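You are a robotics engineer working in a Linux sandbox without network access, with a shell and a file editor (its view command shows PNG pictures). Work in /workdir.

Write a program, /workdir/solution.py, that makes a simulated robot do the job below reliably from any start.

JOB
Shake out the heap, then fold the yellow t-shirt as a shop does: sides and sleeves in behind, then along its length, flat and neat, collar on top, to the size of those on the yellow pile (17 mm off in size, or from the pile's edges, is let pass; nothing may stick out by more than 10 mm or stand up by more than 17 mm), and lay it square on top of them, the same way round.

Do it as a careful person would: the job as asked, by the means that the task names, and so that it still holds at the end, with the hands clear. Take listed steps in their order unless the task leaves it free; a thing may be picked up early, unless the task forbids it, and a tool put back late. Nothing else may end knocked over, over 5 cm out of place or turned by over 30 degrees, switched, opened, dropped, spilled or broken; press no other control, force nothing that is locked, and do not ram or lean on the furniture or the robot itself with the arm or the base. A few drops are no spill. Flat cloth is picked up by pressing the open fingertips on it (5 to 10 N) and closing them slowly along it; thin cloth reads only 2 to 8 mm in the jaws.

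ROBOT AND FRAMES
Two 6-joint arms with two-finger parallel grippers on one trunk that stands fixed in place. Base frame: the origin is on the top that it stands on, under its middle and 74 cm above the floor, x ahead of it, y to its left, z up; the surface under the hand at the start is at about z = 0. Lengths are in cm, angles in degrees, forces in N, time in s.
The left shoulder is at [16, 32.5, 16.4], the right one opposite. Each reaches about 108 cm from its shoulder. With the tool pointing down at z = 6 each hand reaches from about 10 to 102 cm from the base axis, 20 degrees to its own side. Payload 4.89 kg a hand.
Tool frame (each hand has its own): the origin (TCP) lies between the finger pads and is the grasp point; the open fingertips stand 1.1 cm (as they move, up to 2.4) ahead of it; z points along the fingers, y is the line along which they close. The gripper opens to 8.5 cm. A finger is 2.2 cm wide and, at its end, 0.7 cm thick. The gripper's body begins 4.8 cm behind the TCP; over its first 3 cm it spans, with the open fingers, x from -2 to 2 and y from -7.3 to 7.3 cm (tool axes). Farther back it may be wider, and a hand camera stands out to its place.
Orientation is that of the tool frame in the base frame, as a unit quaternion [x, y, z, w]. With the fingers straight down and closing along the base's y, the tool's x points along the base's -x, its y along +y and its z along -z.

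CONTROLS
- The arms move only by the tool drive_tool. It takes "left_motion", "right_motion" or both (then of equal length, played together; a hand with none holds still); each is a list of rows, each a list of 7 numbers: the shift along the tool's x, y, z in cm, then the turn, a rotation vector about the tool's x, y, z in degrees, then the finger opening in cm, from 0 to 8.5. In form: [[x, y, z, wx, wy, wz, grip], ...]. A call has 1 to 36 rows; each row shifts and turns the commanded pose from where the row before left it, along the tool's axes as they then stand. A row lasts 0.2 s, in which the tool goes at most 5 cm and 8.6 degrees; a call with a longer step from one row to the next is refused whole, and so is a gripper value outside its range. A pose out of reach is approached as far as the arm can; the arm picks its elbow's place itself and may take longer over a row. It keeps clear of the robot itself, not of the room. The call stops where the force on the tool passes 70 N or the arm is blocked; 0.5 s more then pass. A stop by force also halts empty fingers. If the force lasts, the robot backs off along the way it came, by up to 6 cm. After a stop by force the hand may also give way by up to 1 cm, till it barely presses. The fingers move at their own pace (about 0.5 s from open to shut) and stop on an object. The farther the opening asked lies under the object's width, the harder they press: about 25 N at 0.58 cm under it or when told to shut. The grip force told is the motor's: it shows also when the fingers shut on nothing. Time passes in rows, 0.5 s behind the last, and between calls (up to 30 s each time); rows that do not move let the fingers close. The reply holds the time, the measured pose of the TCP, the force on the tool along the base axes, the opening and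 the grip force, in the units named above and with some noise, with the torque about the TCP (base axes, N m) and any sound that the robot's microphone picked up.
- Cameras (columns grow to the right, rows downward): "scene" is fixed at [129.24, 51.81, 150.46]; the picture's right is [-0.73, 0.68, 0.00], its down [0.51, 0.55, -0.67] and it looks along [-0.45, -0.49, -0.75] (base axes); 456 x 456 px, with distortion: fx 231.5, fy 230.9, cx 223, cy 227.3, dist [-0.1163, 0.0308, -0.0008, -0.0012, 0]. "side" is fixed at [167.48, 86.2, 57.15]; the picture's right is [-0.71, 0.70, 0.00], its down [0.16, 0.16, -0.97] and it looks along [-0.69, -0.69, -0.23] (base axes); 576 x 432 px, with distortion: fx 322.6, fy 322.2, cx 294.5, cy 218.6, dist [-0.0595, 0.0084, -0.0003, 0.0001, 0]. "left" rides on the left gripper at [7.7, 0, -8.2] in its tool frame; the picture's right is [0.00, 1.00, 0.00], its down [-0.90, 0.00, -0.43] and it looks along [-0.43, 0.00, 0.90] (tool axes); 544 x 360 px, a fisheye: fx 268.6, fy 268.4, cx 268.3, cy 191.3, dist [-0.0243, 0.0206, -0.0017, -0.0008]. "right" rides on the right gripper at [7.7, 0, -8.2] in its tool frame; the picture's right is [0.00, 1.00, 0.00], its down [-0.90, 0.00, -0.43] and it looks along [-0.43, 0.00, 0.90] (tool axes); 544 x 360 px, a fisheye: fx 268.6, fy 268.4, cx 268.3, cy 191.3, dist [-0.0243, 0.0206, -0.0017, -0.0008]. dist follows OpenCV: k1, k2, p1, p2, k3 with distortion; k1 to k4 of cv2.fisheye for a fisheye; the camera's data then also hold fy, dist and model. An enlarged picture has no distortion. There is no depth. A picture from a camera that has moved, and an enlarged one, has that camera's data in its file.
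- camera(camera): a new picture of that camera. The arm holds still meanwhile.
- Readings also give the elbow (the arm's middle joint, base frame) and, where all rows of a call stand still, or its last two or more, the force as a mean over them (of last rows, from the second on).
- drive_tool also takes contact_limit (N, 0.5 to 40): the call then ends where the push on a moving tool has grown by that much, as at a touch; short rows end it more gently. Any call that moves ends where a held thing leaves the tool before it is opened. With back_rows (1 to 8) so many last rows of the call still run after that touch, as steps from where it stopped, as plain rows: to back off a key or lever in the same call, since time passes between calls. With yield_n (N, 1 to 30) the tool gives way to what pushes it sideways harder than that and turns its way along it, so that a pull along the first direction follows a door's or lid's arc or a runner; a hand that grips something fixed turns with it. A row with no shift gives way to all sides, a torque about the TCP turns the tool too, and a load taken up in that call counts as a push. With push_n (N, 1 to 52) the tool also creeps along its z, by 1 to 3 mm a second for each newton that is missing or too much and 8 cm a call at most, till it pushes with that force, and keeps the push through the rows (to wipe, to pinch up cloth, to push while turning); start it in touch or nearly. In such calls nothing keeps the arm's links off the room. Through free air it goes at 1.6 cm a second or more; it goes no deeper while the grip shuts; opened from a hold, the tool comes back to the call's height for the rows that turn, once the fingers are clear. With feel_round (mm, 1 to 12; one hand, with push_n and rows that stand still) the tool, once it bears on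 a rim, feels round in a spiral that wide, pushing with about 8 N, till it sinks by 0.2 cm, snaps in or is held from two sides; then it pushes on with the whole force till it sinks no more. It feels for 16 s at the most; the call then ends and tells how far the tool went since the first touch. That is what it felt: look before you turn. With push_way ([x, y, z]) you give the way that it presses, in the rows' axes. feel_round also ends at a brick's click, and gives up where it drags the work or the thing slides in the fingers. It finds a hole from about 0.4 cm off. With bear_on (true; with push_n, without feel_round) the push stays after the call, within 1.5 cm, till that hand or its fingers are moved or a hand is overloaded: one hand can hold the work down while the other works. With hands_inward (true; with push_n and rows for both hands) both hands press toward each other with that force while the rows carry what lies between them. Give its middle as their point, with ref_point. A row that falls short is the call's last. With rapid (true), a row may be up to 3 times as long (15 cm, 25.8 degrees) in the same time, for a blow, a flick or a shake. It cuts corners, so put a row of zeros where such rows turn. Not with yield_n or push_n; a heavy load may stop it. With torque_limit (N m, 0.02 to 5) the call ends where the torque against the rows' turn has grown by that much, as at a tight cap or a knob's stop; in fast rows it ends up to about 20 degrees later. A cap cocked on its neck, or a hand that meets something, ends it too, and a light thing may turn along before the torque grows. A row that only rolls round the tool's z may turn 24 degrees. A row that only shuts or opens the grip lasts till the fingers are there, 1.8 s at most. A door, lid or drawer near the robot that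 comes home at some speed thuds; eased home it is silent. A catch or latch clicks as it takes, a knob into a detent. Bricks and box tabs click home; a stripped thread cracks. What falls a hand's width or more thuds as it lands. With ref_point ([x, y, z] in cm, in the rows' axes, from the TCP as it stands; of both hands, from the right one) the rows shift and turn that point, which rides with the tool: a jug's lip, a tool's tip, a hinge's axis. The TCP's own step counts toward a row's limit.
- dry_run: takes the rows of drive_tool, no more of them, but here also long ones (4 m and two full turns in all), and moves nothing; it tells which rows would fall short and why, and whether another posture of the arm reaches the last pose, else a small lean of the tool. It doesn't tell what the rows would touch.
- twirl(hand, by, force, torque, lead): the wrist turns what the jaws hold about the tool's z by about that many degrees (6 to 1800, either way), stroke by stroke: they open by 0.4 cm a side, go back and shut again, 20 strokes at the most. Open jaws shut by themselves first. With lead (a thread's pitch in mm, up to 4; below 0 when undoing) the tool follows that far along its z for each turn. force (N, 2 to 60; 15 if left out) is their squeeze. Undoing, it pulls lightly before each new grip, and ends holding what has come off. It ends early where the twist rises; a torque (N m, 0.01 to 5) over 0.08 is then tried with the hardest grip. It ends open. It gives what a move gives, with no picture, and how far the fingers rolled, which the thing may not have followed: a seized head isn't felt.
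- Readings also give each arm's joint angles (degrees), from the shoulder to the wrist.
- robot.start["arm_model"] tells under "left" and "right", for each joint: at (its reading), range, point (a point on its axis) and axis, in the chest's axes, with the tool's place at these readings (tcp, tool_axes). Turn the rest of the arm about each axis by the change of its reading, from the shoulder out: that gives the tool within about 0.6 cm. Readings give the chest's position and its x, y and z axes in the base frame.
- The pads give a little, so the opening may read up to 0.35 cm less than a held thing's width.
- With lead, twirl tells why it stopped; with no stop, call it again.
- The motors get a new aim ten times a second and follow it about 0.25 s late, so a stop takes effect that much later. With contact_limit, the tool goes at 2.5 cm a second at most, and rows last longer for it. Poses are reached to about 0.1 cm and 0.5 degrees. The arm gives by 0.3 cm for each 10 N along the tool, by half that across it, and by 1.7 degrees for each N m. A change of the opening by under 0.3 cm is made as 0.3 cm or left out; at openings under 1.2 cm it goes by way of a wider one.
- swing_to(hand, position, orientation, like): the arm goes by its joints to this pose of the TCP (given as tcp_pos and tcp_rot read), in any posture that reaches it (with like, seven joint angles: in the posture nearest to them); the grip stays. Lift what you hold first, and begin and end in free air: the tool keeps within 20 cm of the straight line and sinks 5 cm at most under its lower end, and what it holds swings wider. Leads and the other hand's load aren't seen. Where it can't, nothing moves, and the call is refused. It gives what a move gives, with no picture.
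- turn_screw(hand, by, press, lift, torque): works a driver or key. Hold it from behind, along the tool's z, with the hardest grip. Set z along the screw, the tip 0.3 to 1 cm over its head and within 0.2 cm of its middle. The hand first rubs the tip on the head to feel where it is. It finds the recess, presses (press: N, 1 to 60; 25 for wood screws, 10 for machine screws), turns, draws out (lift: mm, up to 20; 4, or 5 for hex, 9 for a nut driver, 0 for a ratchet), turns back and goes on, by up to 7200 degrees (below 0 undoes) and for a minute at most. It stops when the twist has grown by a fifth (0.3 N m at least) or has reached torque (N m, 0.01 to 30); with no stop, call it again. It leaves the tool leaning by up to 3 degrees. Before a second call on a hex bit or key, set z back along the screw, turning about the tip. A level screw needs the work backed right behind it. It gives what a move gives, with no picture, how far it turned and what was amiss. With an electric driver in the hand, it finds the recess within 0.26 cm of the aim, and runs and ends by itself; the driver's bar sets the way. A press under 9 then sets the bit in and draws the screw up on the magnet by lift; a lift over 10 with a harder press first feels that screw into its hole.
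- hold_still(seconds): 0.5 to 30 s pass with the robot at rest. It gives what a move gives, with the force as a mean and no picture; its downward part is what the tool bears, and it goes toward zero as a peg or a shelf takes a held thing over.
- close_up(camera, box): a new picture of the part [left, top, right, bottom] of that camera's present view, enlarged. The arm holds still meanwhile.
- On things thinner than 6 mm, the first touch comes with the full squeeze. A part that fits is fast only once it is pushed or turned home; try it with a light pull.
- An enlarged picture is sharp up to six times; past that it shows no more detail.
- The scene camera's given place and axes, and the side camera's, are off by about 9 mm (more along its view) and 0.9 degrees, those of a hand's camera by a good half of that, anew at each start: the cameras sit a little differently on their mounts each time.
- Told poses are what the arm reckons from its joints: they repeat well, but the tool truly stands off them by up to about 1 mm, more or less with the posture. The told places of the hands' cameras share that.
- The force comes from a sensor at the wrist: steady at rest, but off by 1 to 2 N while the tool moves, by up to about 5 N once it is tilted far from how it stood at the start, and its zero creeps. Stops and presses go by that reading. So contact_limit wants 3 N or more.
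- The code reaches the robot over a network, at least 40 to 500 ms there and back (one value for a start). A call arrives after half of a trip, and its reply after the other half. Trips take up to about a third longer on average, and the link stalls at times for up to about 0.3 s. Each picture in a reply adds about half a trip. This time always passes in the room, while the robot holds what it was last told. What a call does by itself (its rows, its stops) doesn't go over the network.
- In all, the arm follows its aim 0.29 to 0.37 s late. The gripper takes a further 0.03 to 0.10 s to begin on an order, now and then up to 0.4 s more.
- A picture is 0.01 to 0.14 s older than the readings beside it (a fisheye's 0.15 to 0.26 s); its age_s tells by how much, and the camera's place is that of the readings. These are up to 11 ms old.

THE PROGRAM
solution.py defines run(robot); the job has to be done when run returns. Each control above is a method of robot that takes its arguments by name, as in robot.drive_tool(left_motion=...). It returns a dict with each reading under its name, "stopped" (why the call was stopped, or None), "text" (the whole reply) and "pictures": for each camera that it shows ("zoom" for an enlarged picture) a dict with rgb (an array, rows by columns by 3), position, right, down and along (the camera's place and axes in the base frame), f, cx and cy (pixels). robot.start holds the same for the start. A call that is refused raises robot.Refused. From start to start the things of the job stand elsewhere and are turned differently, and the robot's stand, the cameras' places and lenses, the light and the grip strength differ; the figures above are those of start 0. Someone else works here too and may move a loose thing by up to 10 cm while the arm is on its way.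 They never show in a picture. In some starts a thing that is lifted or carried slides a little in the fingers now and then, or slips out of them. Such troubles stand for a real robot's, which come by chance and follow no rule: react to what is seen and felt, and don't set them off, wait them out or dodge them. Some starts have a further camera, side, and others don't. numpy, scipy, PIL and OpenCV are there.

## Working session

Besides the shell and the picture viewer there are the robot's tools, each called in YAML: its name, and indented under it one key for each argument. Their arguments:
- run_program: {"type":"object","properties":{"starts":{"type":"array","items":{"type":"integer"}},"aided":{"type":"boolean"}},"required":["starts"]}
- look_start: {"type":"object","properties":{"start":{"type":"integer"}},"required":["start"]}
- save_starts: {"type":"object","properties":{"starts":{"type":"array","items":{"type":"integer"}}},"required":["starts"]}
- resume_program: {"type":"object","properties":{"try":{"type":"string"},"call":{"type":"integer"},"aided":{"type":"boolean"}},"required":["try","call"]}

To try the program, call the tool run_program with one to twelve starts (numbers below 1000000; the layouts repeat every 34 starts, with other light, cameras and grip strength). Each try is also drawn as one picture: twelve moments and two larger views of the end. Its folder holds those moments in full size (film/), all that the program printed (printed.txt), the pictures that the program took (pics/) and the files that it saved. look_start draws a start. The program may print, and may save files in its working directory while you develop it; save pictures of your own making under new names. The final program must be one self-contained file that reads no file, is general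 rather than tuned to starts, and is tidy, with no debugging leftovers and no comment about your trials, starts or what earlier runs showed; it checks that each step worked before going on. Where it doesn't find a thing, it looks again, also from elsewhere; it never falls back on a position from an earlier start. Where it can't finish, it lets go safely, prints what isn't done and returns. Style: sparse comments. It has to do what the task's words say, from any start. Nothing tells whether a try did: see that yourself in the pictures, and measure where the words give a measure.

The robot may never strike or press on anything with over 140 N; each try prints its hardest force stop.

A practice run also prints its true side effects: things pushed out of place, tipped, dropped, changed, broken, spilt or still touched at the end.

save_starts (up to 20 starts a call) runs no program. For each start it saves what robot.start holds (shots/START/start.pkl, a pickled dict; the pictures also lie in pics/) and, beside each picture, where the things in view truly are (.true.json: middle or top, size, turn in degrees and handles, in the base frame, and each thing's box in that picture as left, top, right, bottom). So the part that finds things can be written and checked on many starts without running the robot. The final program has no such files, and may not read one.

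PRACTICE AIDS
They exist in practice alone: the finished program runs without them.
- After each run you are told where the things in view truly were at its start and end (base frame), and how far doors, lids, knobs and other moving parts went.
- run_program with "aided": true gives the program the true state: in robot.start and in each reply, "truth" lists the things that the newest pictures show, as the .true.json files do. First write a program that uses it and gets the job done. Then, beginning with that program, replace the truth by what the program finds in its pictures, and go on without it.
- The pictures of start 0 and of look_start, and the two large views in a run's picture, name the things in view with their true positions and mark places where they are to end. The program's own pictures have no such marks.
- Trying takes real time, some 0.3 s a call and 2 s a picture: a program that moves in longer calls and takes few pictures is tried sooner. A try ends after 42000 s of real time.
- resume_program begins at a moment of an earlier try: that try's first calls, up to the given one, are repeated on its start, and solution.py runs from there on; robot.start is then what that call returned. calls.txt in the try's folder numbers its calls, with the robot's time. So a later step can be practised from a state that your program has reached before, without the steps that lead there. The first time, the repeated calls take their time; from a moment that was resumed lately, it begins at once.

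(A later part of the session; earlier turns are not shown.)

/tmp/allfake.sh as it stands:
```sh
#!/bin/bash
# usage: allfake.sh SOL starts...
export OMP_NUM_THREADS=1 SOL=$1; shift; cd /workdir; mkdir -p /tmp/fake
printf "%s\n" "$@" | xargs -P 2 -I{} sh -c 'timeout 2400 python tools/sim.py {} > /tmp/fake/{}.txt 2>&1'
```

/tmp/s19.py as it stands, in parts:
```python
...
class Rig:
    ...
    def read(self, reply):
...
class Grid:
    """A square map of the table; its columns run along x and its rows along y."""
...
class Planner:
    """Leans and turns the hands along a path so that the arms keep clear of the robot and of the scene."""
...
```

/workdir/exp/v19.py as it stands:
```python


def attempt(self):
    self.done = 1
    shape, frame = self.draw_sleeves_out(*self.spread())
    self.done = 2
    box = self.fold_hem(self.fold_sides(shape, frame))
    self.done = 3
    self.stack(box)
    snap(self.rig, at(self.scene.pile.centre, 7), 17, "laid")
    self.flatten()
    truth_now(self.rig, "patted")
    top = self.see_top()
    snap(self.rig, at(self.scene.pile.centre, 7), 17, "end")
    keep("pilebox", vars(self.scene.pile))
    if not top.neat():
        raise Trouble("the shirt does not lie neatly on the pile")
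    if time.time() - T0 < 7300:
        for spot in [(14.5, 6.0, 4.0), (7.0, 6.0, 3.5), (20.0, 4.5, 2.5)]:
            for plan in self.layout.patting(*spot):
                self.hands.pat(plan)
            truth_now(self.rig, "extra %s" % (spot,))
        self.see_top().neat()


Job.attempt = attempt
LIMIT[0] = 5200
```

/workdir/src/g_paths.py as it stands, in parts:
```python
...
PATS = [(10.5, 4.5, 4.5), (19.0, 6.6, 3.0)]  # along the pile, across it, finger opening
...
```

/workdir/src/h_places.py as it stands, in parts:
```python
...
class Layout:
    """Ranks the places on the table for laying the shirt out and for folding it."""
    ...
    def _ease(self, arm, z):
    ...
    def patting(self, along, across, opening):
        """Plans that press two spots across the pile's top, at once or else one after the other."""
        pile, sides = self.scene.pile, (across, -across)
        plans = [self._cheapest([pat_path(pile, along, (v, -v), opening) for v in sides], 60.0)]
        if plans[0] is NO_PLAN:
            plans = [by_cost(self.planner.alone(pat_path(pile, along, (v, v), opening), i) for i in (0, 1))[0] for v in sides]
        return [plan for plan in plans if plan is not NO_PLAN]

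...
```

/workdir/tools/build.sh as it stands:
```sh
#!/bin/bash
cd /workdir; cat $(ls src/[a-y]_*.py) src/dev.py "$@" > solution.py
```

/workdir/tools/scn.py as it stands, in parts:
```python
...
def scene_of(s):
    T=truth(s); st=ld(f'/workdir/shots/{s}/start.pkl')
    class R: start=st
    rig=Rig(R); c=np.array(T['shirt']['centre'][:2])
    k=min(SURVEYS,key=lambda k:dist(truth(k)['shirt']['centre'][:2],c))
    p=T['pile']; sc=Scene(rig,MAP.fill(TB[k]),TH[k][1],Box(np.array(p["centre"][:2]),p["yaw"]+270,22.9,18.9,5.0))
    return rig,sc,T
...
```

```bash
cd /workdir; cat src/c_rig.py src/i_eyes.py
```

```text
# ---------------------------------------------------------------- motion

FLOOR = 17.0
SCALES = np.array([1, 1, 1, 0.2, 0.4, 0.4, 0])


class Trouble(Exception):
    """A step did not work."""


def pose(xy, z, yaw, grip, lean=(0.0, 0.0)):
    """A hand's state: place, yaw, lean along x and y, finger opening."""
    return np.array([xy[0], xy[1], z, yaw, lean[0], lean[1], grip], float)


def changed(state, shift=(0.0, 0.0), z=None, grip=None):
    state = state.copy()
    state[:len(shift)] += shift
    if z is not None:
        state[2] = z
    if grip is not None:
        state[6] = grip
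    return state


def rotations(states):
    flat = states.reshape(-1, 7)
    lean = Rotation.from_rotvec(np.stack([-flat[:, 5], flat[:, 4], 0 * flat[:, 0]], -1), degrees=True)
    turn = Rotation.from_euler("z", flat[:, 3], degrees=True)
    return ((lean * turn).as_matrix() * [-1.0, 1.0, -1.0]).reshape(states.shape[:-1] + (3, 3))


def densify(keys, step=4.6, turn=8.0):
    """Key states (n, 2, 7) of both hands, the first where they stand, to one state a row."""
    steps = np.broadcast_to(step, len(keys) - 1)
    rows = []
    for a, b, length in zip(keys, keys[1:], steps):
        d = b - a
        spin, tilt = np.abs(d[:, 3]), np.hypot(d[:, 4], d[:, 5])
        lean = np.radians(np.maximum(np.hypot(a[:, 4], a[:, 5]), np.hypot(b[:, 4], b[:, 5])))
        count = max(np.linalg.norm(d[:, :3], axis=1).max() / length, np.sqrt(spin ** 2 + tilt ** 2 + spin * tilt * lean).max() / turn, 1)
        count = math.ceil(count - 1e-6)
        rows += [a + d * (k + 1) / count for k in range(count)]
    return np.array(rows)


def shortened(keys, free):
    """The keys after the first, without those that can be skipped."""
    way, k = [], 0
    while k < len(keys) - 1:
        k = next(n for n in range(len(keys) - 1, k, -1) if n == k + 1 or free(keys[k], keys[n]))
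        way.append(keys[k])
    return np.array(way)


class Rig:
    """Both arms, driven by states in the base frame."""

    def __init__(self, robot):
        self.robot = robot
        self.arms = [Arm(robot.start, hand) for hand in HANDS]
        self.random = np.random.default_rng(0)
        self.state = np.zeros((2, 7))
        self.state[:, 6] = [8.5 if robot.start[hand + "_width"] > 1.5 else 0.0 for hand in HANDS]
        self.read(robot.start)

    def read(self, reply):
        self.reply = reply
        for i, hand in enumerate(HANDS):
            rot = Rotation.from_quat(reply[hand + "_tcp_rot"]).as_matrix()
            lean = unit(-rot[:2, 2]) * math.degrees(math.acos(min(1.0, -rot[2, 2])))
            yaw = bearing(-(tool(0, lean) @ tool(0).T).T[:2] @ rot[:, 0])
            joints = reply[hand + "_joint angles"]
            near = self.arms[i].side * (joints[0] - joints[6])
            give = 0.03 * max(0.0, reply[hand + "_wrist_force"][2] - 2.0)
            place = np.array(reply[hand + "_tcp_pos"]) - give * UP
            self.state[i, :6] = [*place, near + wrap(yaw - near), *lean]
        return reply

    def width(self, i):
        return self.reply[HANDS[i] + "_width"]

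    def force(self, i):
        return np.array(self.reply[HANDS[i] + "_wrist_force"])

    def unwound(self, i, state):
        """The same state, with the yaw that lies within the wrist's range."""
        joints = self.arms[i].solve(state[:3], rotations(state))[0]
        near = self.arms[i].side * (joints[0] - joints[5])
        return np.array([*state[:3], near + wrap(state[3] - near), *state[4:]])

    def rooms(self, states):
        """For pairs of states (..., 2, 7): the clearance of the left arm, of the right arm, and between the two."""
        solved = [arm.solve(states[..., i, :3], rotations(states[..., i, :])) for i, arm in enumerate(self.arms)]
        return np.stack([solved[0][2], solved[1][2], arms_gap(solved[0][1], solved[1][1])], -1)

    def room(self, states):
        return self.rooms(states).min(-1)

    def play(self, rows, **options):
        """Sends the states (n, 2, 7) as rows; returns why the robot stopped, or None."""
        states = np.concatenate([self.state[None], rows])
        rots = rotations(states)
        motion = {}
        for i, hand in enumerate(HANDS):
            if np.ptp(states[:, i], axis=0).max() > 1e-6:
                before = rots[:-1, i].transpose(0, 2, 1)
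                shifts = np.einsum("nij,nj->ni", before, np.diff(states[:, i, :3], axis=0))
                turns = Rotation.from_matrix(before @ rots[1:, i]).as_rotvec(degrees=True)
                motion[hand + "_motion"] = np.hstack([shifts, turns, np.clip(states[1:, i, 6:], 0, 8.5)])
        for first in range(0, len(rows) if motion else 0, 36):
            self.read(self.robot.drive_tool(**{k: m[first:first + 36].tolist() for k, m in motion.items()}, **options))
            self.state[:, 6] = rows[first:first + 36][-1, :, 6]
            if self.reply["stopped"]:
                return self.reply["stopped"]
        return None

    def follow(self, keys, step=4.6, turn=8.0, **options):
        return self.play(densify(np.concatenate([self.state[None], keys]), step, turn), **options)

    def settle(self, seconds=0.5):
        self.read(self.robot.hold_still(seconds=seconds))

    def route(self, goal, margin):
        """Key states that take the hands to the goal, clear of the robot and above what lies on the table."""
        ends = np.array([self.state, goal])
        spare = self.rooms(ends) - 0.25

        def free(*keys):
            rows = densify(np.array(keys), 3.0, 6.0)
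            away = rows[:, None] - ends
            lowest = np.minimum(FLOOR, (ends[..., 2] + np.linalg.norm(away[..., :2], axis=-1)).min(1))
            far = np.linalg.norm(away * SCALES, axis=-1)
            need = np.minimum(margin, (spare + 0.04 * np.concatenate([far, far.max(-1, keepdims=True)], -1)).min(1))
            return (rows[..., 2] > lowest - 0.1).all() and (self.rooms(rows) >= need).all()

        def joined(a, b):
            ways = ([a, b], [a, np.array([b[0], a[1]]), b], [a, np.array([a[0], b[1]]), b])
            return next((way for way in ways if free(*way)), None)

        raised, moving = ends.copy(), np.linalg.norm((goal - self.state) * SCALES, axis=-1) > 0.5
        raised[:, moving, 2] = np.maximum(raised[:, moving, 2], FLOOR)
        trees = [[[end, top] if free(end, top) else [end]] for end, top in zip(ends, raised)]
        side, branch = 0, trees[0][0]
        for attempt in range(4000):
            if branch:
                other = min(trees[1 - side], key=lambda way: np.linalg.norm((way[-1] - branch[-1]) * SCALES) * self.random.uniform(1, 2))
                middle = joined(branch[-1], other[-1])
                if middle:
                    return shortened((branch + middle + other[::-1])[::1 - 2 * side], free)
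            side = attempt % 2
            branch = trees[side][self.random.integers(len(trees[side]))]
            branch = branch + [self.wander(branch[-1])]
            branch = branch if free(*branch[-2:]) else None
            trees[side] += [branch] if branch else []
        keep("noway", (self.state, goal, margin))  # dev
        raise Trouble("no free way for the arms")

    def wander(self, states):
        """The states with one hand moved at random, mostly up, toward its own shoulder and toward upright."""
        states, i, size = states.copy(), self.random.integers(2), self.random.choice([4, 10, 20])
        home = self.arms[i].base[:2] - states[i, :2]
        drift = unit(home) * np.clip(np.linalg.norm(home) / 30 - 1, -1, 1)
        states[i, :6] += size * self.random.normal([*drift, 0.4, 0, 0, 0], [1, 1, 0.6, 2, 1, 1])
        states[i, 2] = min(states[i, 2], 55)
        pointing = rotations(states[i])[:2, 2]
        states[i, 4:6] *= 1 - size / 25
        states[i, :2] += self.random.choice([0, FLANGE]) * (rotations(states[i])[:2, 2] - pointing)
        states[i] = self.unwound(i, states[i])
        return states

    def travel(self, left=None, right=None):
        goal = np.array([self.state[i] if s is None else self.unwound(i, s) for i, s in enumerate((left, right))])
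        for margin in (3.8, 5.0, 6.0):
            keys = self.route(goal, margin)
            keys[:, :, 6] = goal[:, 6]
            if not self.follow(keys) and np.abs(self.state - goal)[:, :3].max() < 2.0:
                return
            log("SHORT", margin, keys.round(1).tolist(), self.state.round(1).tolist(), self.reply["text"])  # dev
        raise Trouble("an arm did not get through")


# ---------------------------------------------------------------- looking

SURVEY = [pose((48, 26), 50, 0, 8.5, (8, 0)), pose((42, 26), 48, -75, 8.5, (3, -10)),
          pose((22, 18), 48, 0, 8.5, (45, 0)), pose((45, 25), 45, 70, 8.5, (3, 8))]
MIRROR = np.array([1, -1, 1, -1, 1, -1, 1])


class Eyes:
    """The two hand cameras."""

    def __init__(self, rig):
        self.rig, self.errors, self.table = rig, np.zeros((2, 6)), None
        self.lenses = [View(rig.robot.start["pictures"][hand]) for hand in HANDS]
        rot = rotations(rig.state[0])
        self.mount_place, self.mount_axes = (self.lenses[0].place - rig.state[0, :3]) @ rot, self.lenses[0].axes @ rot

    def shoot(self, i, around=None):
        if around is None:
            reply = self.rig.robot.camera(camera=HANDS[i])
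        else:
            spots = self._pixels(i, self.rig.state[i], around)
            limit = self.lenses[i].clear.shape[::-1]
            box = np.clip([spots.min(0), spots.max(0)], 0, limit).round().astype(int)
            reply = self.rig.robot.close_up(camera=HANDS[i], box=box.ravel().tolist())
        view = View(reply["pictures"][HANDS[i] if around is None else "zoom"], i)
        view.hide(*blockers(self.rig.arms, self.rig.state, i))
        view.remount(self.errors[i])
        keep(TAG[0], dict(pic=reply["pictures"][HANDS[i] if around is None else "zoom"], state=self.rig.state.copy(), truth=reply.get("truth"), cam=HANDS[i], errors=self.errors))  # dev
        tell(reply)  # dev
        return view

    def survey(self, rise=0.0):
        views = []
        for state in SURVEY:
            state = changed(state, (0, -rise, rise))
            self.rig.travel(state, state * MIRROR)
            self.rig.settle()
            views += [self.shoot(0), self.shoot(1)]
        self.errors = calibrate(views)
        return views

    def _camera(self, states):
        rots = rotations(states)
        return states[..., :3] + rots @ self.mount_place, self.mount_axes @ rots.swapaxes(-1, -2)

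    def _pixels(self, i, states, points):
        places, axes = self._camera(states)
        return self.lenses[i].project((points - places[..., None, :]) @ axes.swapaxes(-1, -2))

    def _vantage(self, points, distance, earlier, apart):
        """The hand, and the states of both, for a good view of the points from above and not as the earlier ones."""
        rig, count, middle, best = self.rig, 400, points.mean(0), (np.inf,)
        for i in (0, 1):
            states = np.zeros((count, 2, 7))
            yaws = rig.random.uniform(-np.pi, np.pi, count)
            states[:, i, 3], states[..., 6] = np.degrees(yaws), 8.5
            states[:, i, 4:6] = 14 * np.c_[np.cos(yaws), np.sin(yaws)] + rig.random.normal(0, 14, (count, 2))
            places, axes = self._camera(states[:, i])
            sights = unit(axes[:, 2] - 0.21 * axes[:, 1])
            farther = rig.random.uniform(0.85, 1.15, (count, 1))
            states[:, i, :3] = middle - distance * farther * sights - places
            costs = (1 + sights[:, 2]) * 30 + 10 * (farther[:, 0] - 1) ** 2
            costs += np.linalg.norm(states[:, i, :3] - rig.state[i, :3], axis=1) / 50
            costs += np.abs([rig.unwound(i, state)[3] - rig.state[i, 3] for state in states[:, i]]) / 90
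            for view in earlier:
                costs += np.maximum(0, apart - np.degrees(np.arccos(sights @ unit(middle - view.place)))) ** 2 / 10
            spots = self._pixels(i, states[:, i], points)
            outside = ((spots < 5) | (spots > np.array(self.lenses[i].clear.shape[::-1]) - 5)).any(-1)
            eyes = self._camera(states[:, i])[0][:, None] + 0 * points
            lines = np.stack([eyes + unit(points - eyes), points + 0 * eyes], -2)
            for k, parked in enumerate(self._parking(1 - i)):
                states[:, 1 - i] = parked
                links, radii = blockers(rig.arms, states, i)
                hidden = outside | (segment_gaps(lines, links) < radii).any(-1)
                total = costs + 40 * hidden.mean(1) + 3 * strain(rig.room(states)) + 0.7 * (k > 0)
                total += np.maximum(0, -15 - MAP.sample(self.table, states[..., :2])).sum(1)
                best = min(best, (total.min(), i, states[total.argmin()].copy()), key=lambda entry: entry[0])
        return best[1:]

    def _parking(self, i):
        state, arm = self.rig.state[i], self.rig.arms[i]
        ways = [way * np.sign(arm.base[1]) for way in (-50, 0, 50, 110)]
        return [changed(state, z=max(state[2], 20), grip=8.5)] + [pose(arm.base[:2] + 36 * heading(way), 30, way, 8.5) for way in ways]

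    def look(self, centre, z, radius, distance, apart=18.0, enlarged=True):
        """Two views of that disc, from directions that many degrees apart."""
        points = np.array([at(centre + radius * share * heading(way), z) for share in (0.5, 1) for way in range(0, 360, 30)])
        points = points[enlarged | (MAP.sample(self.table, points[:, :2]) > -2)]
        views = []
        for _ in range(6):
            i, states = self._vantage(points, distance, views, apart)
            try:
                self.rig.travel(*states)
            except Trouble as trouble:
                print("Looking from elsewhere:", trouble)
                continue
            self.rig.settle()
            views.append(self.shoot(i, points if enlarged else None))
            if len(views) == 2:
                return views
        raise Trouble("the cameras cannot be brought over the work")


class Shape:
    """The outline of one yellow thing on a level plane, and the middle of its print's red part (None if unseen)."""

    def __init__(self, views, centre, z, table, shunned, border=-0.5):
        self.grid = grid = Grid(centre, 45, 0.2)
        xy = grid.points()[..., :2]
        allowed = (MAP.sample(table, xy) > 0) & (MAP.sample(shunned, xy) < 0.5)
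        seen, yellow, patches, red = zip(*(self._layers(*view.flat(grid, z), allowed) for view in views))
        pieces = grid.pieces(grid.close(votes(yellow, seen) > 0.99, -0.35), 100)
        if not pieces:
            raise Trouble("nothing yellow is seen there")
        self.mask = ndimage.binary_fill_holes(pieces[0])
        self.depth, self.rim, self.inner = grid.depth(self.mask), grid.outline(self.mask), xy[self.mask][::7]
        self.area, self.centre = self.mask.sum() * grid.cell ** 2, self.inner.mean(0)
        within = grid.grow(grid.fill(hull(self.rim)), -border)
        reds = grid.pieces((votes(red, seen) > 0.4) & within, 5)
        self.red = xy[reds[0]].mean(0) if reds else None
        self.printed = xy[reds[0] | (votes(patches, seen) > 0.4) & within & grid.grow(reds[0], 8)].mean(0) if reds else None
        self.reds = [(xy[r].mean(0).round(1).tolist(), round(r.sum() * 0.04, 1)) for r in reds]  # dev
        self.cut = (grid.sample(grid.depth(np.any(seen, axis=0)), self.rim) < 0.7).mean()
        self.known = grid.depth(np.any(seen, axis=0) & allowed)

    def _layers(self, rgb, seen, allowed):
        grid = self.grid
        yellow, red = colours(rgb, seen & allowed)
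        yellow = grid.close(yellow & seen & allowed, 0.3)
        shade = grey(rgb)
        busy = (grid.blur((shade - grid.blur(shade, 0.5)) ** 2, 0.6) > 0.075 ** 2) & seen & allowed & ~yellow
        patches, red = (grid.close(grid.close(layer, 0.4), -thin) for layer, thin in ((busy, 0.9), (busy & red, 0.5)))
        return seen, ndimage.binary_fill_holes(yellow), patches, red

    def red_side(self, frame):
        """How far the print's red part lies toward v, from the print's middle and the shirt's; 0 without a print."""
        return 0.0 if self.red is None else frame.uv(2 * self.red - self.printed)[1]

    def inside(self, point, depth):
        """The nearest spot that lies that deep in the cloth."""
        deep = self.grid.points()[self.depth >= depth][:, :2]
        return deep[np.linalg.norm(deep - point, axis=1).argmin()]

    def hem(self, halves=(HALF_WIDTH, HALF_WIDTH), reach=13.0, angles=range(0, 360, 10)):
        """The frame in which the hem and the ends of the two sides fit the outline best, and their mean miss."""
        marks = np.array([(LENGTH, v) for v in np.linspace(1.5 - halves[1], halves[0] - 1.5, 12)]
                         + [(LENGTH - u, v) for u in np.linspace(2, reach, 8) for v in (halves[0], -halves[1])])

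        def misses(guess):
            spots = Frame(guess[:2], guess[2]).xy(marks - [LENGTH, 0])
            return self.grid.sample(self.depth, spots) - 0.85 * np.clip(self.grid.sample(self.known, spots), -5, 0)

        def miss(guess):
            printed = self.red is not None and (self.red - guess[:2]) @ heading(guess[2]) > -10
            return np.minimum(np.abs(misses(guess)), 2.5).mean() + printed

        guesses = []
        for angle in angles:
            u, v = Frame((0, 0), angle).uv(self.inner).T
            band = v[u > u.max() - 10]
            guesses.append([*Frame((0, 0), angle).xy((u.max() - 1, (band.min() + band.max() - halves[0] + halves[1]) / 2)), angle])
        fits = [least_squares(misses, guess, loss="cauchy", f_scale=0.5, x_scale=[1, 1, 4], diff_step=1e-3).x for guess in sorted(guesses, key=miss)[:6]]
        best = min(fits, key=miss)
        return Frame(best[:2] - LENGTH * heading(best[2]), best[2]), miss(best)

    def edge(self, frame, side, low, high):
        """How far out the outline runs on that side, at each cm between the two u."""
        u, v = frame.uv(self.rim).T
        return np.array([np.max(side * v[np.abs(u - spot) < 0.5], initial=0.0) for spot in np.arange(low, high + 0.1)])

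    def lies_flat(self, frame):
        """Whether the shirt lies face down at its full length, with both shoulders and sleeves out."""
        u, v = frame.uv(self.rim).T
        spots = frame.xy(np.concatenate([SHOULDER, SHOULDER * [1, -1]]))
        tucked = (np.minimum(self.grid.sample(self.known, spots) - 0.5, 0) - self.grid.sample(self.depth, spots)).max()
        log("   tucked", round(tucked, 1), "top", u.min().round(1), "reach", v.max().round(1), v.min().round(1))  # dev
        return self.red is None and u.min() < 2.2 and tucked < 2.5 and min(v.max(), -v.min()) > 18

    def hem_lays_worth(self, frame):
        """How often in a row it is worth laying the shirt out by this hem."""
        u, v = frame.uv(self.rim).T
        log("   armpits", [u[side * v > HALF_WIDTH + 1.5].max(initial=0).round(1) for side in (1, -1)])  # dev
        return 0 if u[np.abs(v) > HALF_WIDTH + 1.5].max(initial=0) > 30 else 4 if u.min() < 2.2 else 2

    def squared(self, frame, sides, width):
        """The frame in which the folded edges lie as they should."""
        u = np.arange(6, 42)
        offsets = np.mean([side * (self.edge(frame, side, u[0], u[-1]) - crease_at(u, width) - 0.15) for side in sides], axis=0)
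        slope, offset = np.polyfit(u, offsets, 1)
        return Frame(frame.xy((0, offset)), frame.angle + math.degrees(slope))

    def jut(self, box):
        return box.outside(self.rim).max()

    def hem_corner(self, frame, side, across, depth):
        """The spot that far across the hem and that deep in it."""
        end = self.edge(Frame(frame.origin, frame.angle - 90), 1, -side * across, -side * across)[0]
        return self.inside(frame.xy((min(end, LENGTH + 1) - depth, side * across)), depth - 0.1)

    def side_grips(self, frame, side):
        """The tip of the sleeve and the corner of the hem on that side, as (u, v)."""
        u, v = frame.uv(self.rim).T
        k = np.argmax(np.where(u < 22, side * v - 0.45 * u, -np.inf))
        tip = np.array([u[k], v[k]])
        sleeve = tip + 1.5 * unit([14, side * 15] - tip)
        hem = (LENGTH - 1.6, side * (np.median(self.edge(frame, side, LENGTH - 4, LENGTH - 2)) - 1.1))
        return frame.uv([self.inside(frame.xy(sleeve), 1.1), self.inside(frame.xy(hem), 0.9)])

    def sleeve_area(self, frame, side):
        u, v = frame.uv(self.inner).T
        return self.area * np.mean((u < 24) & (side * v > HALF_WIDTH + 0.8))

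    def box(self, angle, exact=False):
        """The rectangle of a folded shirt whose u runs along that angle, about or exactly."""
        frame = Frame(self.centre, angle)
        for _ in range(2):
            reach = int(np.ptp(frame.uv(self.rim)[:, 0]) / 2 - 4)
            left, right = (self.edge(frame, side, -reach, reach) for side in (1, -1))
            middle = (left - right) / 2
            slope, offset = (0.0, np.median(middle[reach:])) if exact else np.polyfit(np.arange(-reach, reach + 1), middle, 1)
            frame = Frame(frame.xy((0, offset)), frame.angle + math.degrees(math.atan(slope)))
        ahead, behind = (np.percentile(self.edge(Frame(frame.origin, frame.angle - 90), side, -7, 7), 80) for side in (1, -1))
        return Box(frame.xy(((ahead - behind) / 2, 0)), frame.angle, ahead + behind, np.median(left + right))

    def corners(self):
        """The tips of the outline, each with its sharpness."""
        ring = hull(self.rim)
        near = [(np.linalg.norm(self.inner - point, axis=1) < 3.5).sum() * 7 * self.grid.cell ** 2 for point in ring]
        chosen = []
        for k in np.argsort(near):
            if all(dist(ring[k], point) > 5 for point, _ in chosen):
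                chosen.append((ring[k], 1 - near[k] / (0.5 * math.pi * 3.5 ** 2)))
        return chosen


def relief(views, grid, heights):
    """The height of each cell, where the weave looks the same in all views."""
    def weave(view, z):
        image = cv2.cvtColor(view.flat(grid, z)[0], cv2.COLOR_RGB2GRAY)
        image = grid.blur(image, 0.08) - grid.blur(image, 0.5)
        return image / np.sqrt(grid.blur(image ** 2, 0.6) + 2.0)

    costs = np.array([grid.blur(np.var([weave(view, z) for view in views], axis=0), 0.7) for z in heights])
    best = np.clip(costs.argmin(0), 1, len(heights) - 2)
    below, there, above = (np.take_along_axis(costs, best[None] + k, 0)[0] for k in (-1, 0, 1))
    return heights[best] + (heights[1] - heights[0]) * np.clip((below - above) / (2 * (below - 2 * there + above) + 1e-9), -1, 1)


def pile_shape(views, centre, z, table, shunned=False):
    return Shape(views, centre, z, table, shunned | (np.linalg.norm(MAP.points()[..., :2] - centre, axis=-1) > 19), 2.0)


def as_pile(views, centre, table, shunned=False):
    """The folded shirts that the views show there, with the side of their print's red part; None for anything else."""
    heights = relief(views, Grid(centre, 6, 0.1), np.arange(0.5, 14, 0.25))
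    top = float(np.median(heights))
    shape = pile_shape(views, centre, top - 0.8, table, shunned)
    middle, sides, angle = cv2.minAreaRect(shape.rim.astype(np.float32))
    log("as_pile", top, np.median(np.abs(heights - top)), shape.area / np.prod(sides), sides, shape.reds, shape.cut)  # dev
    if np.median(np.abs(heights - top)) > 0.4 or shape.area < 0.82 * np.prod(sides) or shape.red is None:
        return None
    angle += 90 * (sides[1] > sides[0])
    box = shape.box(angle + 180 * ((shape.red - middle) @ heading(angle) < 0))
    pile = Box(box.centre, box.angle, box.length + 0.7, box.width + 0.7, top + 0.6)
    pile.red_side, pile.red = shape.red_side(pile), pile.uv(shape.red)
    log("pile", pile.centre.round(2), np.round([pile.angle, pile.length, pile.width, pile.top, pile.red_side], 2))  # dev
    return pile


class Top:
    """What lies on top of the pile."""

    def __init__(self, views, pile, table):
        grid = Grid(pile.centre, 14, 0.1)
        self.pile, self.shape = pile, pile_shape(views, pile.centre, pile.top + 0.6, table)
        spots = grid.points()[::5, ::5, :2]
        inner = pile.outside(spots) < -2.5
        heights = ndimage.median_filter(relief(views, grid, np.arange(2, 16, 0.25))[::5, ::5], 7)[inner] - pile.top
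        self.raised = spots[inner][heights > 0.3]
        self.covered, self.peak = (heights > 0.3).mean(), np.percentile(heights, 99)

    def neat(self):
        """Whether a shirt of the pile's size covers it flatly, within its edges and with the print where theirs is."""
        sides = np.sort(cv2.minAreaRect(self.shape.rim.astype(np.float32))[1])
        misfit = max(self.shape.jut(self.pile), *np.abs(sides - [self.pile.width, self.pile.length]))
        shift = np.inf if self.shape.red is None else np.abs(self.pile.uv(self.shape.red) - self.pile.red + [1.3, 0]).max()
        log("top covered %.2f peak %.2f jut %.2f" % (self.covered, self.peak, self.shape.jut(self.pile)), sides.round(1), "print", None if self.shape.red is None else (self.pile.uv(self.shape.red) - self.pile.red).round(2), self.shape.reds)  # dev
        return self.covered > 0.85 and self.peak < 4.5 and misfit < 1.7 and shift < 2.2

    def grips(self):
        """Spots well within what lies there."""
        goals = self.raised.mean(0) + np.array([(0, 0), (4, 0), (-4, 0), (0, 4), (0, -4)])
        return self.raised[cKDTree(self.raised).query(goals)[1]]
```

```bash
cd /workdir; export OMP_NUM_THREADS=1; tools/build.sh; cat > /tmp/patall.py <<'E'
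exec(open('/workdir/tools/scn.py').read())
log=lambda *a:None
for s in map(int,sys.argv[1:]):
    rig,sc,T=scene_of(s); t=time.time()
    L=Layout.__new__(Layout); L.planner=Planner(rig,sc); L.scene=sc; L.arms=rig.arms; L.grid=Grid((15,0),92,4.0)
    L.ease={z:[L._ease(a,z) for a in L.arms] for z in (0.0,)}
    out=[]
    for spot in PATS:
        out.append([(round(p.cost,1),p.used.astype(int).tolist(),np.hypot(*p['pinch'][0][p.used][:,4:6].T).round().tolist()) for p in L.patting(*spot)])
    print(s,sc.pile.centre.round(),round(sc.pile.angle%360),out,round(time.time()-t,1),flush=True)
E
python /tmp/patall.py $(seq 0 16) > /tmp/pa1.txt 2>&1 & python /tmp/patall.py $(seq 17 33) > /tmp/pa2.txt 2>&1; wait; cat /tmp/pa1.txt /tmp/pa2.txt
```

```text
0 [33. 39.] 309 [[(np.float64(0.3), [1, 0], [10.0]), (np.float64(0.9), [1, 0], [0.0])], [(np.float64(0.4), [1, 1], [20.0, 15.0])]] 1.1
1 [42. 33.] 346 [[(np.float64(0.0), [1, 1], [15.0, 15.0])], [(np.float64(0.0), [1, 1], [10.0, 10.0])]] 0.4
2 [ 33. -47.] 180 [[(np.float64(0.8), [1, 1], [20.0, 5.0])], [(np.float64(0.9), [0, 1], [5.0]), (np.float64(2.3), [1, 0], [10.0])]] 1.0
3 [34. 44.] 303 [[(np.float64(0.3), [1, 0], [10.0]), (np.float64(1.4), [1, 0], [15.0])], [(np.float64(2.1), [1, 1], [25.0, 0.0])]] 0.9
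4 [34. 38.] 330 [[(np.float64(4.6), [1, 1], [10.0, 35.0])], [(np.float64(0.0), [1, 1], [10.0, 10.0])]] 0.5
5 [31. 42.] 325 [[(np.float64(0.3), [1, 0], [10.0]), (np.float64(1.2), [1, 0], [5.0])], [(np.float64(1.3), [1, 1], [15.0, 5.0])]] 0.9
6 [35. 43.] 301 [[(np.float64(0.3), [1, 0], [10.0]), (np.float64(1.3), [1, 0], [10.0])], [(np.float64(1.7), [1, 1], [25.0, 0.0])]] 1.0
7 [42. 37.] 303 [[(np.float64(1.6), [1, 1], [25.0, 20.0])], [(np.float64(0.0), [1, 1], [10.0, 15.0])]] 0.7
8 [40. 31.] 349 [[(np.float64(0.0), [1, 1], [15.0, 15.0])], [(np.float64(0.0), [1, 1], [10.0, 10.0])]] 0.5
9 [ 42. -45.] 212 [[(np.float64(0.1), [1, 1], [20.0, 15.0])], [(np.float64(0.0), [0, 1], [10.0]), (np.float64(0.0), [0, 1], [10.0])]] 0.7
10 [42. 32.] 317 [[(np.float64(0.1), [1, 1], [15.0, 15.0])], [(np.float64(0.0), [1, 1], [10.0, 10.0])]] 0.4
11 [ 34. -50.] 185 [[(np.float64(1.3), [1, 1], [20.0, 5.0])], [(np.float64(0.6), [0, 1], [0.0]), (np.float64(2.0), [1, 0], [10.0])]] 1.0
12 [22. -8.] 221 [[(np.float64(0.1), [1, 1], [10.0, 15.0])], [(np.float64(0.6), [1, 1], [10.0, 20.0])]] 0.5
13 [35. 38.] 301 [[(np.float64(0.3), [1, 0], [10.0]), (np.float64(1.2), [0, 1], [5.0])], [(np.float64(0.5), [1, 1], [15.0, 20.0])]] 1.0
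14 [ 36. -50.] 204 [[(np.float64(0.0), [0, 1], [10.0]), (np.float64(0.0), [0, 1], [10.0])], [(np.float64(0.1), [0, 1], [5.0]), (np.float64(1.6), [0, 1], [35.0])]] 0.9
15 [ 28. -13.] 218 [[(np.float64(0.0), [1, 1], [15.0, 15.0])], [(np.float64(0.1), [1, 1], [10.0, 5.0])]] 0.5
16 [ 37. -50.] 159 [[(np.float64(0.5), [1, 1], [25.0, 10.0])], [(np.float64(3.9), [1, 1], [20.0, 15.0])]] 0.9
17 [ 44. -44.] 196 [[(np.float64(0.0), [1, 1], [15.0, 15.0])], [(np.float64(0.6), [1, 1], [15.0, 5.0])]] 0.6
18 [41. 36.] 332 [[(np.float64(0.0), [1, 1], [15.0, 15.0])], [(np.float64(0.0), [1, 1], [10.0, 10.0])]] 0.6
19 [ 48. -47.] 153 [[(np.float64(2.2), [1, 1], [40.0, 10.0])], [(np.float64(0.0), [1, 1], [15.0, 10.0])]] 0.6
20 [18. -7.] 225 [[(np.float64(1.6), [1, 1], [0.0, 25.0])], [(np.float64(2.3), [1, 1], [10.0, 15.0])]] 1.3
21 [ 43. -47.] 199 [[(np.float64(0.1), [1, 1], [15.0, 15.0])], [(np.float64(0.0), [0, 1], [10.0]), (np.float64(0.0), [0, 1], [10.0])]] 0.9
22 [36. 42.] 319 [[(np.float64(0.3), [1, 0], [10.0]), (np.float64(0.6), [1, 0], [0.0])], [(np.float64(0.0), [1, 1], [15.0, 10.0])]] 0.8
23 [39. 37.] 303 [[(np.float64(3.4), [1, 1], [30.0, 15.0])], [(np.float64(0.0), [1, 1], [10.0, 15.0])]] 0.7
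24 [38. 41.] 290 [[(np.float64(0.3), [1, 0], [10.0]), (np.float64(0.3), [1, 0], [0.0])], [(np.float64(0.6), [1, 1], [15.0, 15.0])]] 0.9
25 [ 31. -49.] 198 [[(np.float64(0.1), [0, 1], [5.0]), (np.float64(0.0), [0, 1], [10.0])], [(np.float64(1.0), [0, 1], [10.0])]] 0.8
26 [42. 32.] 340 [[(np.float64(0.0), [1, 1], [15.0, 15.0])], [(np.float64(0.0), [1, 1], [10.0, 10.0])]] 0.4
27 [42. 33.] 283 [[(np.float64(1.7), [1, 1], [30.0, 15.0])], [(np.float64(0.2), [1, 1], [15.0, 5.0])]] 0.6
28 [  4. -20.] 180 [[(np.float64(0.3), [0, 1], [20.0]), (np.float64(0.4), [0, 1], [0.0])], [(np.float64(2.0), [0, 1], [35.0]), (np.float64(0.1), [0, 1], [5.0])]] 1.1
29 [ 43. -48.] 200 [[(np.float64(0.1), [1, 1], [20.0, 10.0])], [(np.float64(0.0), [0, 1], [10.0]), (np.float64(0.0), [0, 1], [10.0])]] 0.7
30 [44. 35.] 306 [[(np.float64(0.1), [1, 1], [15.0, 20.0])], [(np.float64(0.0), [1, 1], [15.0, 10.0])]] 0.5
31 [34. 43.] 312 [[(np.float64(0.3), [1, 0], [10.0]), (np.float64(1.5), [1, 0], [10.0])], [(np.float64(0.5), [1, 1], [15.0, 15.0])]] 1.0
32 [ 10. -21.] 162 [[(np.float64(9.1), [1, 1], [50.0, 30.0])], [(np.float64(2.1), [0, 1], [40.0]), (np.float64(0.1), [0, 1], [5.0])]] 1.2
33 [39. 32.] 338 [[(np.float64(0.0), [1, 1], [15.0, 15.0])], [(np.float64(0.0), [1, 1], [10.0, 10.0])]] 0.5
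```

```bash
cd /workdir; export OMP_NUM_THREADS=1; sed -i 's/for v in sides\], 60.0)\]/for v in sides], 1.8)]/; s/pat_path(pile, along, (v, v), opening), i) for i/pat_path(pile, along, (v, v), opening), i, 90) for i/' src/h_places.py; sed -i 's/LIMIT\[0\] = 5200/LIMIT[0] = 5600/' exp/v19.py; tools/build.sh; python /tmp/patall.py 2 4 14 16 19 23 25 28 32 | sed 's/np.float64//g'; tools/build.sh exp/v19.py; (cat solution.py; echo "LIMIT[0]=1e9") > /tmp/s19.py; /tmp/allfake.sh /tmp/s19.py 0 2; tail -n 12 /tmp/fake/0.txt /tmp/fake/2.txt | cut -c1-220
```

```text
2 [ 33. -47.] 180 [[((0.8), [1, 1], [20.0, 5.0])], [((0.9), [0, 1], [5.0]), ((1.1), [0, 1], [10.0])]] 1.4
4 [34. 38.] 330 [[((0.0), [1, 0], [10.0]), ((0.2), [1, 0], [5.0])], [((0.0), [1, 1], [10.0, 10.0])]] 1.0
14 [ 36. -50.] 204 [[((0.0), [0, 1], [10.0]), ((0.0), [0, 1], [10.0])], [((0.1), [0, 1], [5.0]), ((1.2), [0, 1], [15.0])]] 1.1
16 [ 37. -50.] 159 [[((0.5), [1, 1], [25.0, 10.0])], [((0.8), [0, 1], [0.0]), ((0.2), [0, 1], [5.0])]] 1.0
19 [ 48. -47.] 153 [[((0.0), [0, 1], [10.0]), ((0.0), [0, 1], [10.0])], [((0.0), [1, 1], [15.0, 10.0])]] 0.6
23 [39. 37.] 303 [[((0.3), [1, 0], [10.0]), ((0.1), [1, 0], [5.0])], [((0.0), [1, 1], [10.0, 15.0])]] 1.0
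25 [ 31. -49.] 198 [[((0.1), [0, 1], [5.0]), ((0.0), [0, 1], [10.0])], [((0.8), [0, 1], [5.0]), ((2.8), [0, 1], [30.0])]] 0.9
28 [  4. -20.] 180 [[((0.3), [0, 1], [20.0]), ((0.4), [0, 1], [0.0])], [((2.5), [0, 1], [25.0]), ((0.1), [0, 1], [5.0])]] 1.4
32 [ 10. -21.] 162 [[((0.4), [0, 1], [25.0]), ((0.6), [0, 1], [0.0])], [((2.1), [0, 1], [40.0]), ((0.1), [0, 1], [5.0])]] 1.3
==> /tmp/fake/0.txt <==
box [43.6 17. ] [2.40e+02 2.24e+01 1.79e+01 1.00e-01 2.40e+02]
as_pile 4.402003783732653 0.002019137144088745 0.9953128617731145 (18.2636661529541, 22.081562042236328) [([37.3, 36.0], np.float64(20.8))] 0.0
pile [33.22 38.62] [308.95  22.75  18.88   5.     3.14]
stack [43.6 17. ] [240.   22.4  17.9] 8.3 [[[27.0, 2.8, 2.8, -30.0, -12.7, -1.9, 0.0], [39.5, -4.5, 2.8, 150.0, 4.7, -11.9, 0.0]]] [[44.4, 36.7, 9.1, -141.0, 24.2, -6.1, 0.0], [33.2, 27.6, 9.1, 39.0, 4.8, -21.8, 0.0]]
   placed at [[8.3, 6.8], [8.3, -6.6]]
   FAKE -> done [43.8 17. ] -120.0 face 1.0
pat (10.5, 4.5, 4.5) 0.3 [ True False]
pat (10.5, 4.5, 4.5) 0.9 [ True False]
pat (19.0, 6.6, 3.0) 0.4 [ True  True]
top covered 1.00 peak 2.41 jut -0.03 [18.5 22.6] print [-1.32  0.39] [([36.8, 37.3], np.float64(25.8))]
top covered 1.00 peak 2.41 jut 0.31 [18.7 22.9] print [-1.42 -0.33] [([36.1, 36.9], np.float64(27.5))]
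== end 0 done clock 286 awake 41 minroom 3.2 cpu 110

==> /tmp/fake/2.txt <==
box [15.  -4.9] [360.   22.4  17.6   0.  360. ]
as_pile 4.391450144350529 0.0037254132330417633 1.0177823884429518 (18.199996948242188, 22.0) [([28.7, -48.8], np.float64(19.4))] 0.0
pile [ 33.35 -47.03] [179.9   22.72  18.9    4.99   3.41]
stack [15.  -4.9] [360.   22.4  17.6] 16.5 [[[35.7, 2.2, 2.8, -90.0, 8.0, 10.0, 0.0], [35.7, -12.0, 2.8, 90.0, 8.0, -10.0, 0.0]]] [[26.9, -39.8, 8.9, -90.1, 30.0, 19.9, 0.0], [26.4, -52.9, 8.8, 89.9, 20.0, 20.0, 0.0]]
   placed at [[8.2, -6.5], [8.3, 6.6]]
   FAKE -> done [15.  -4.7] 0.0 face 1.0
pat (10.5, 4.5, 4.5) 0.9 [ True  True]
pat (19.0, 6.6, 3.0) 1.0 [False  True]
pat (19.0, 6.6, 3.0) 1.1 [False  True]
top covered 1.00 peak 2.38 jut -0.03 [18.4 22. ] print [-1.25  0.06] [([30.0, -48.9], np.float64(20.3))]
top covered 1.00 peak 2.40 jut -0.03 [18.6 22.2] print [-1.3   0.49] [([30.0, -49.3], np.float64(23.3))]
== end 2 done clock 285 awake 41 minroom 2.6 cpu 117
```

```bash
cd /workdir; rm -rf old/src019; cp -r src old/src019; cp solution.py old/solution019.py; tail -n 5 solution.py
```

```text
        self.see_top().neat()


Job.attempt = attempt
LIMIT[0] = 5600
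```

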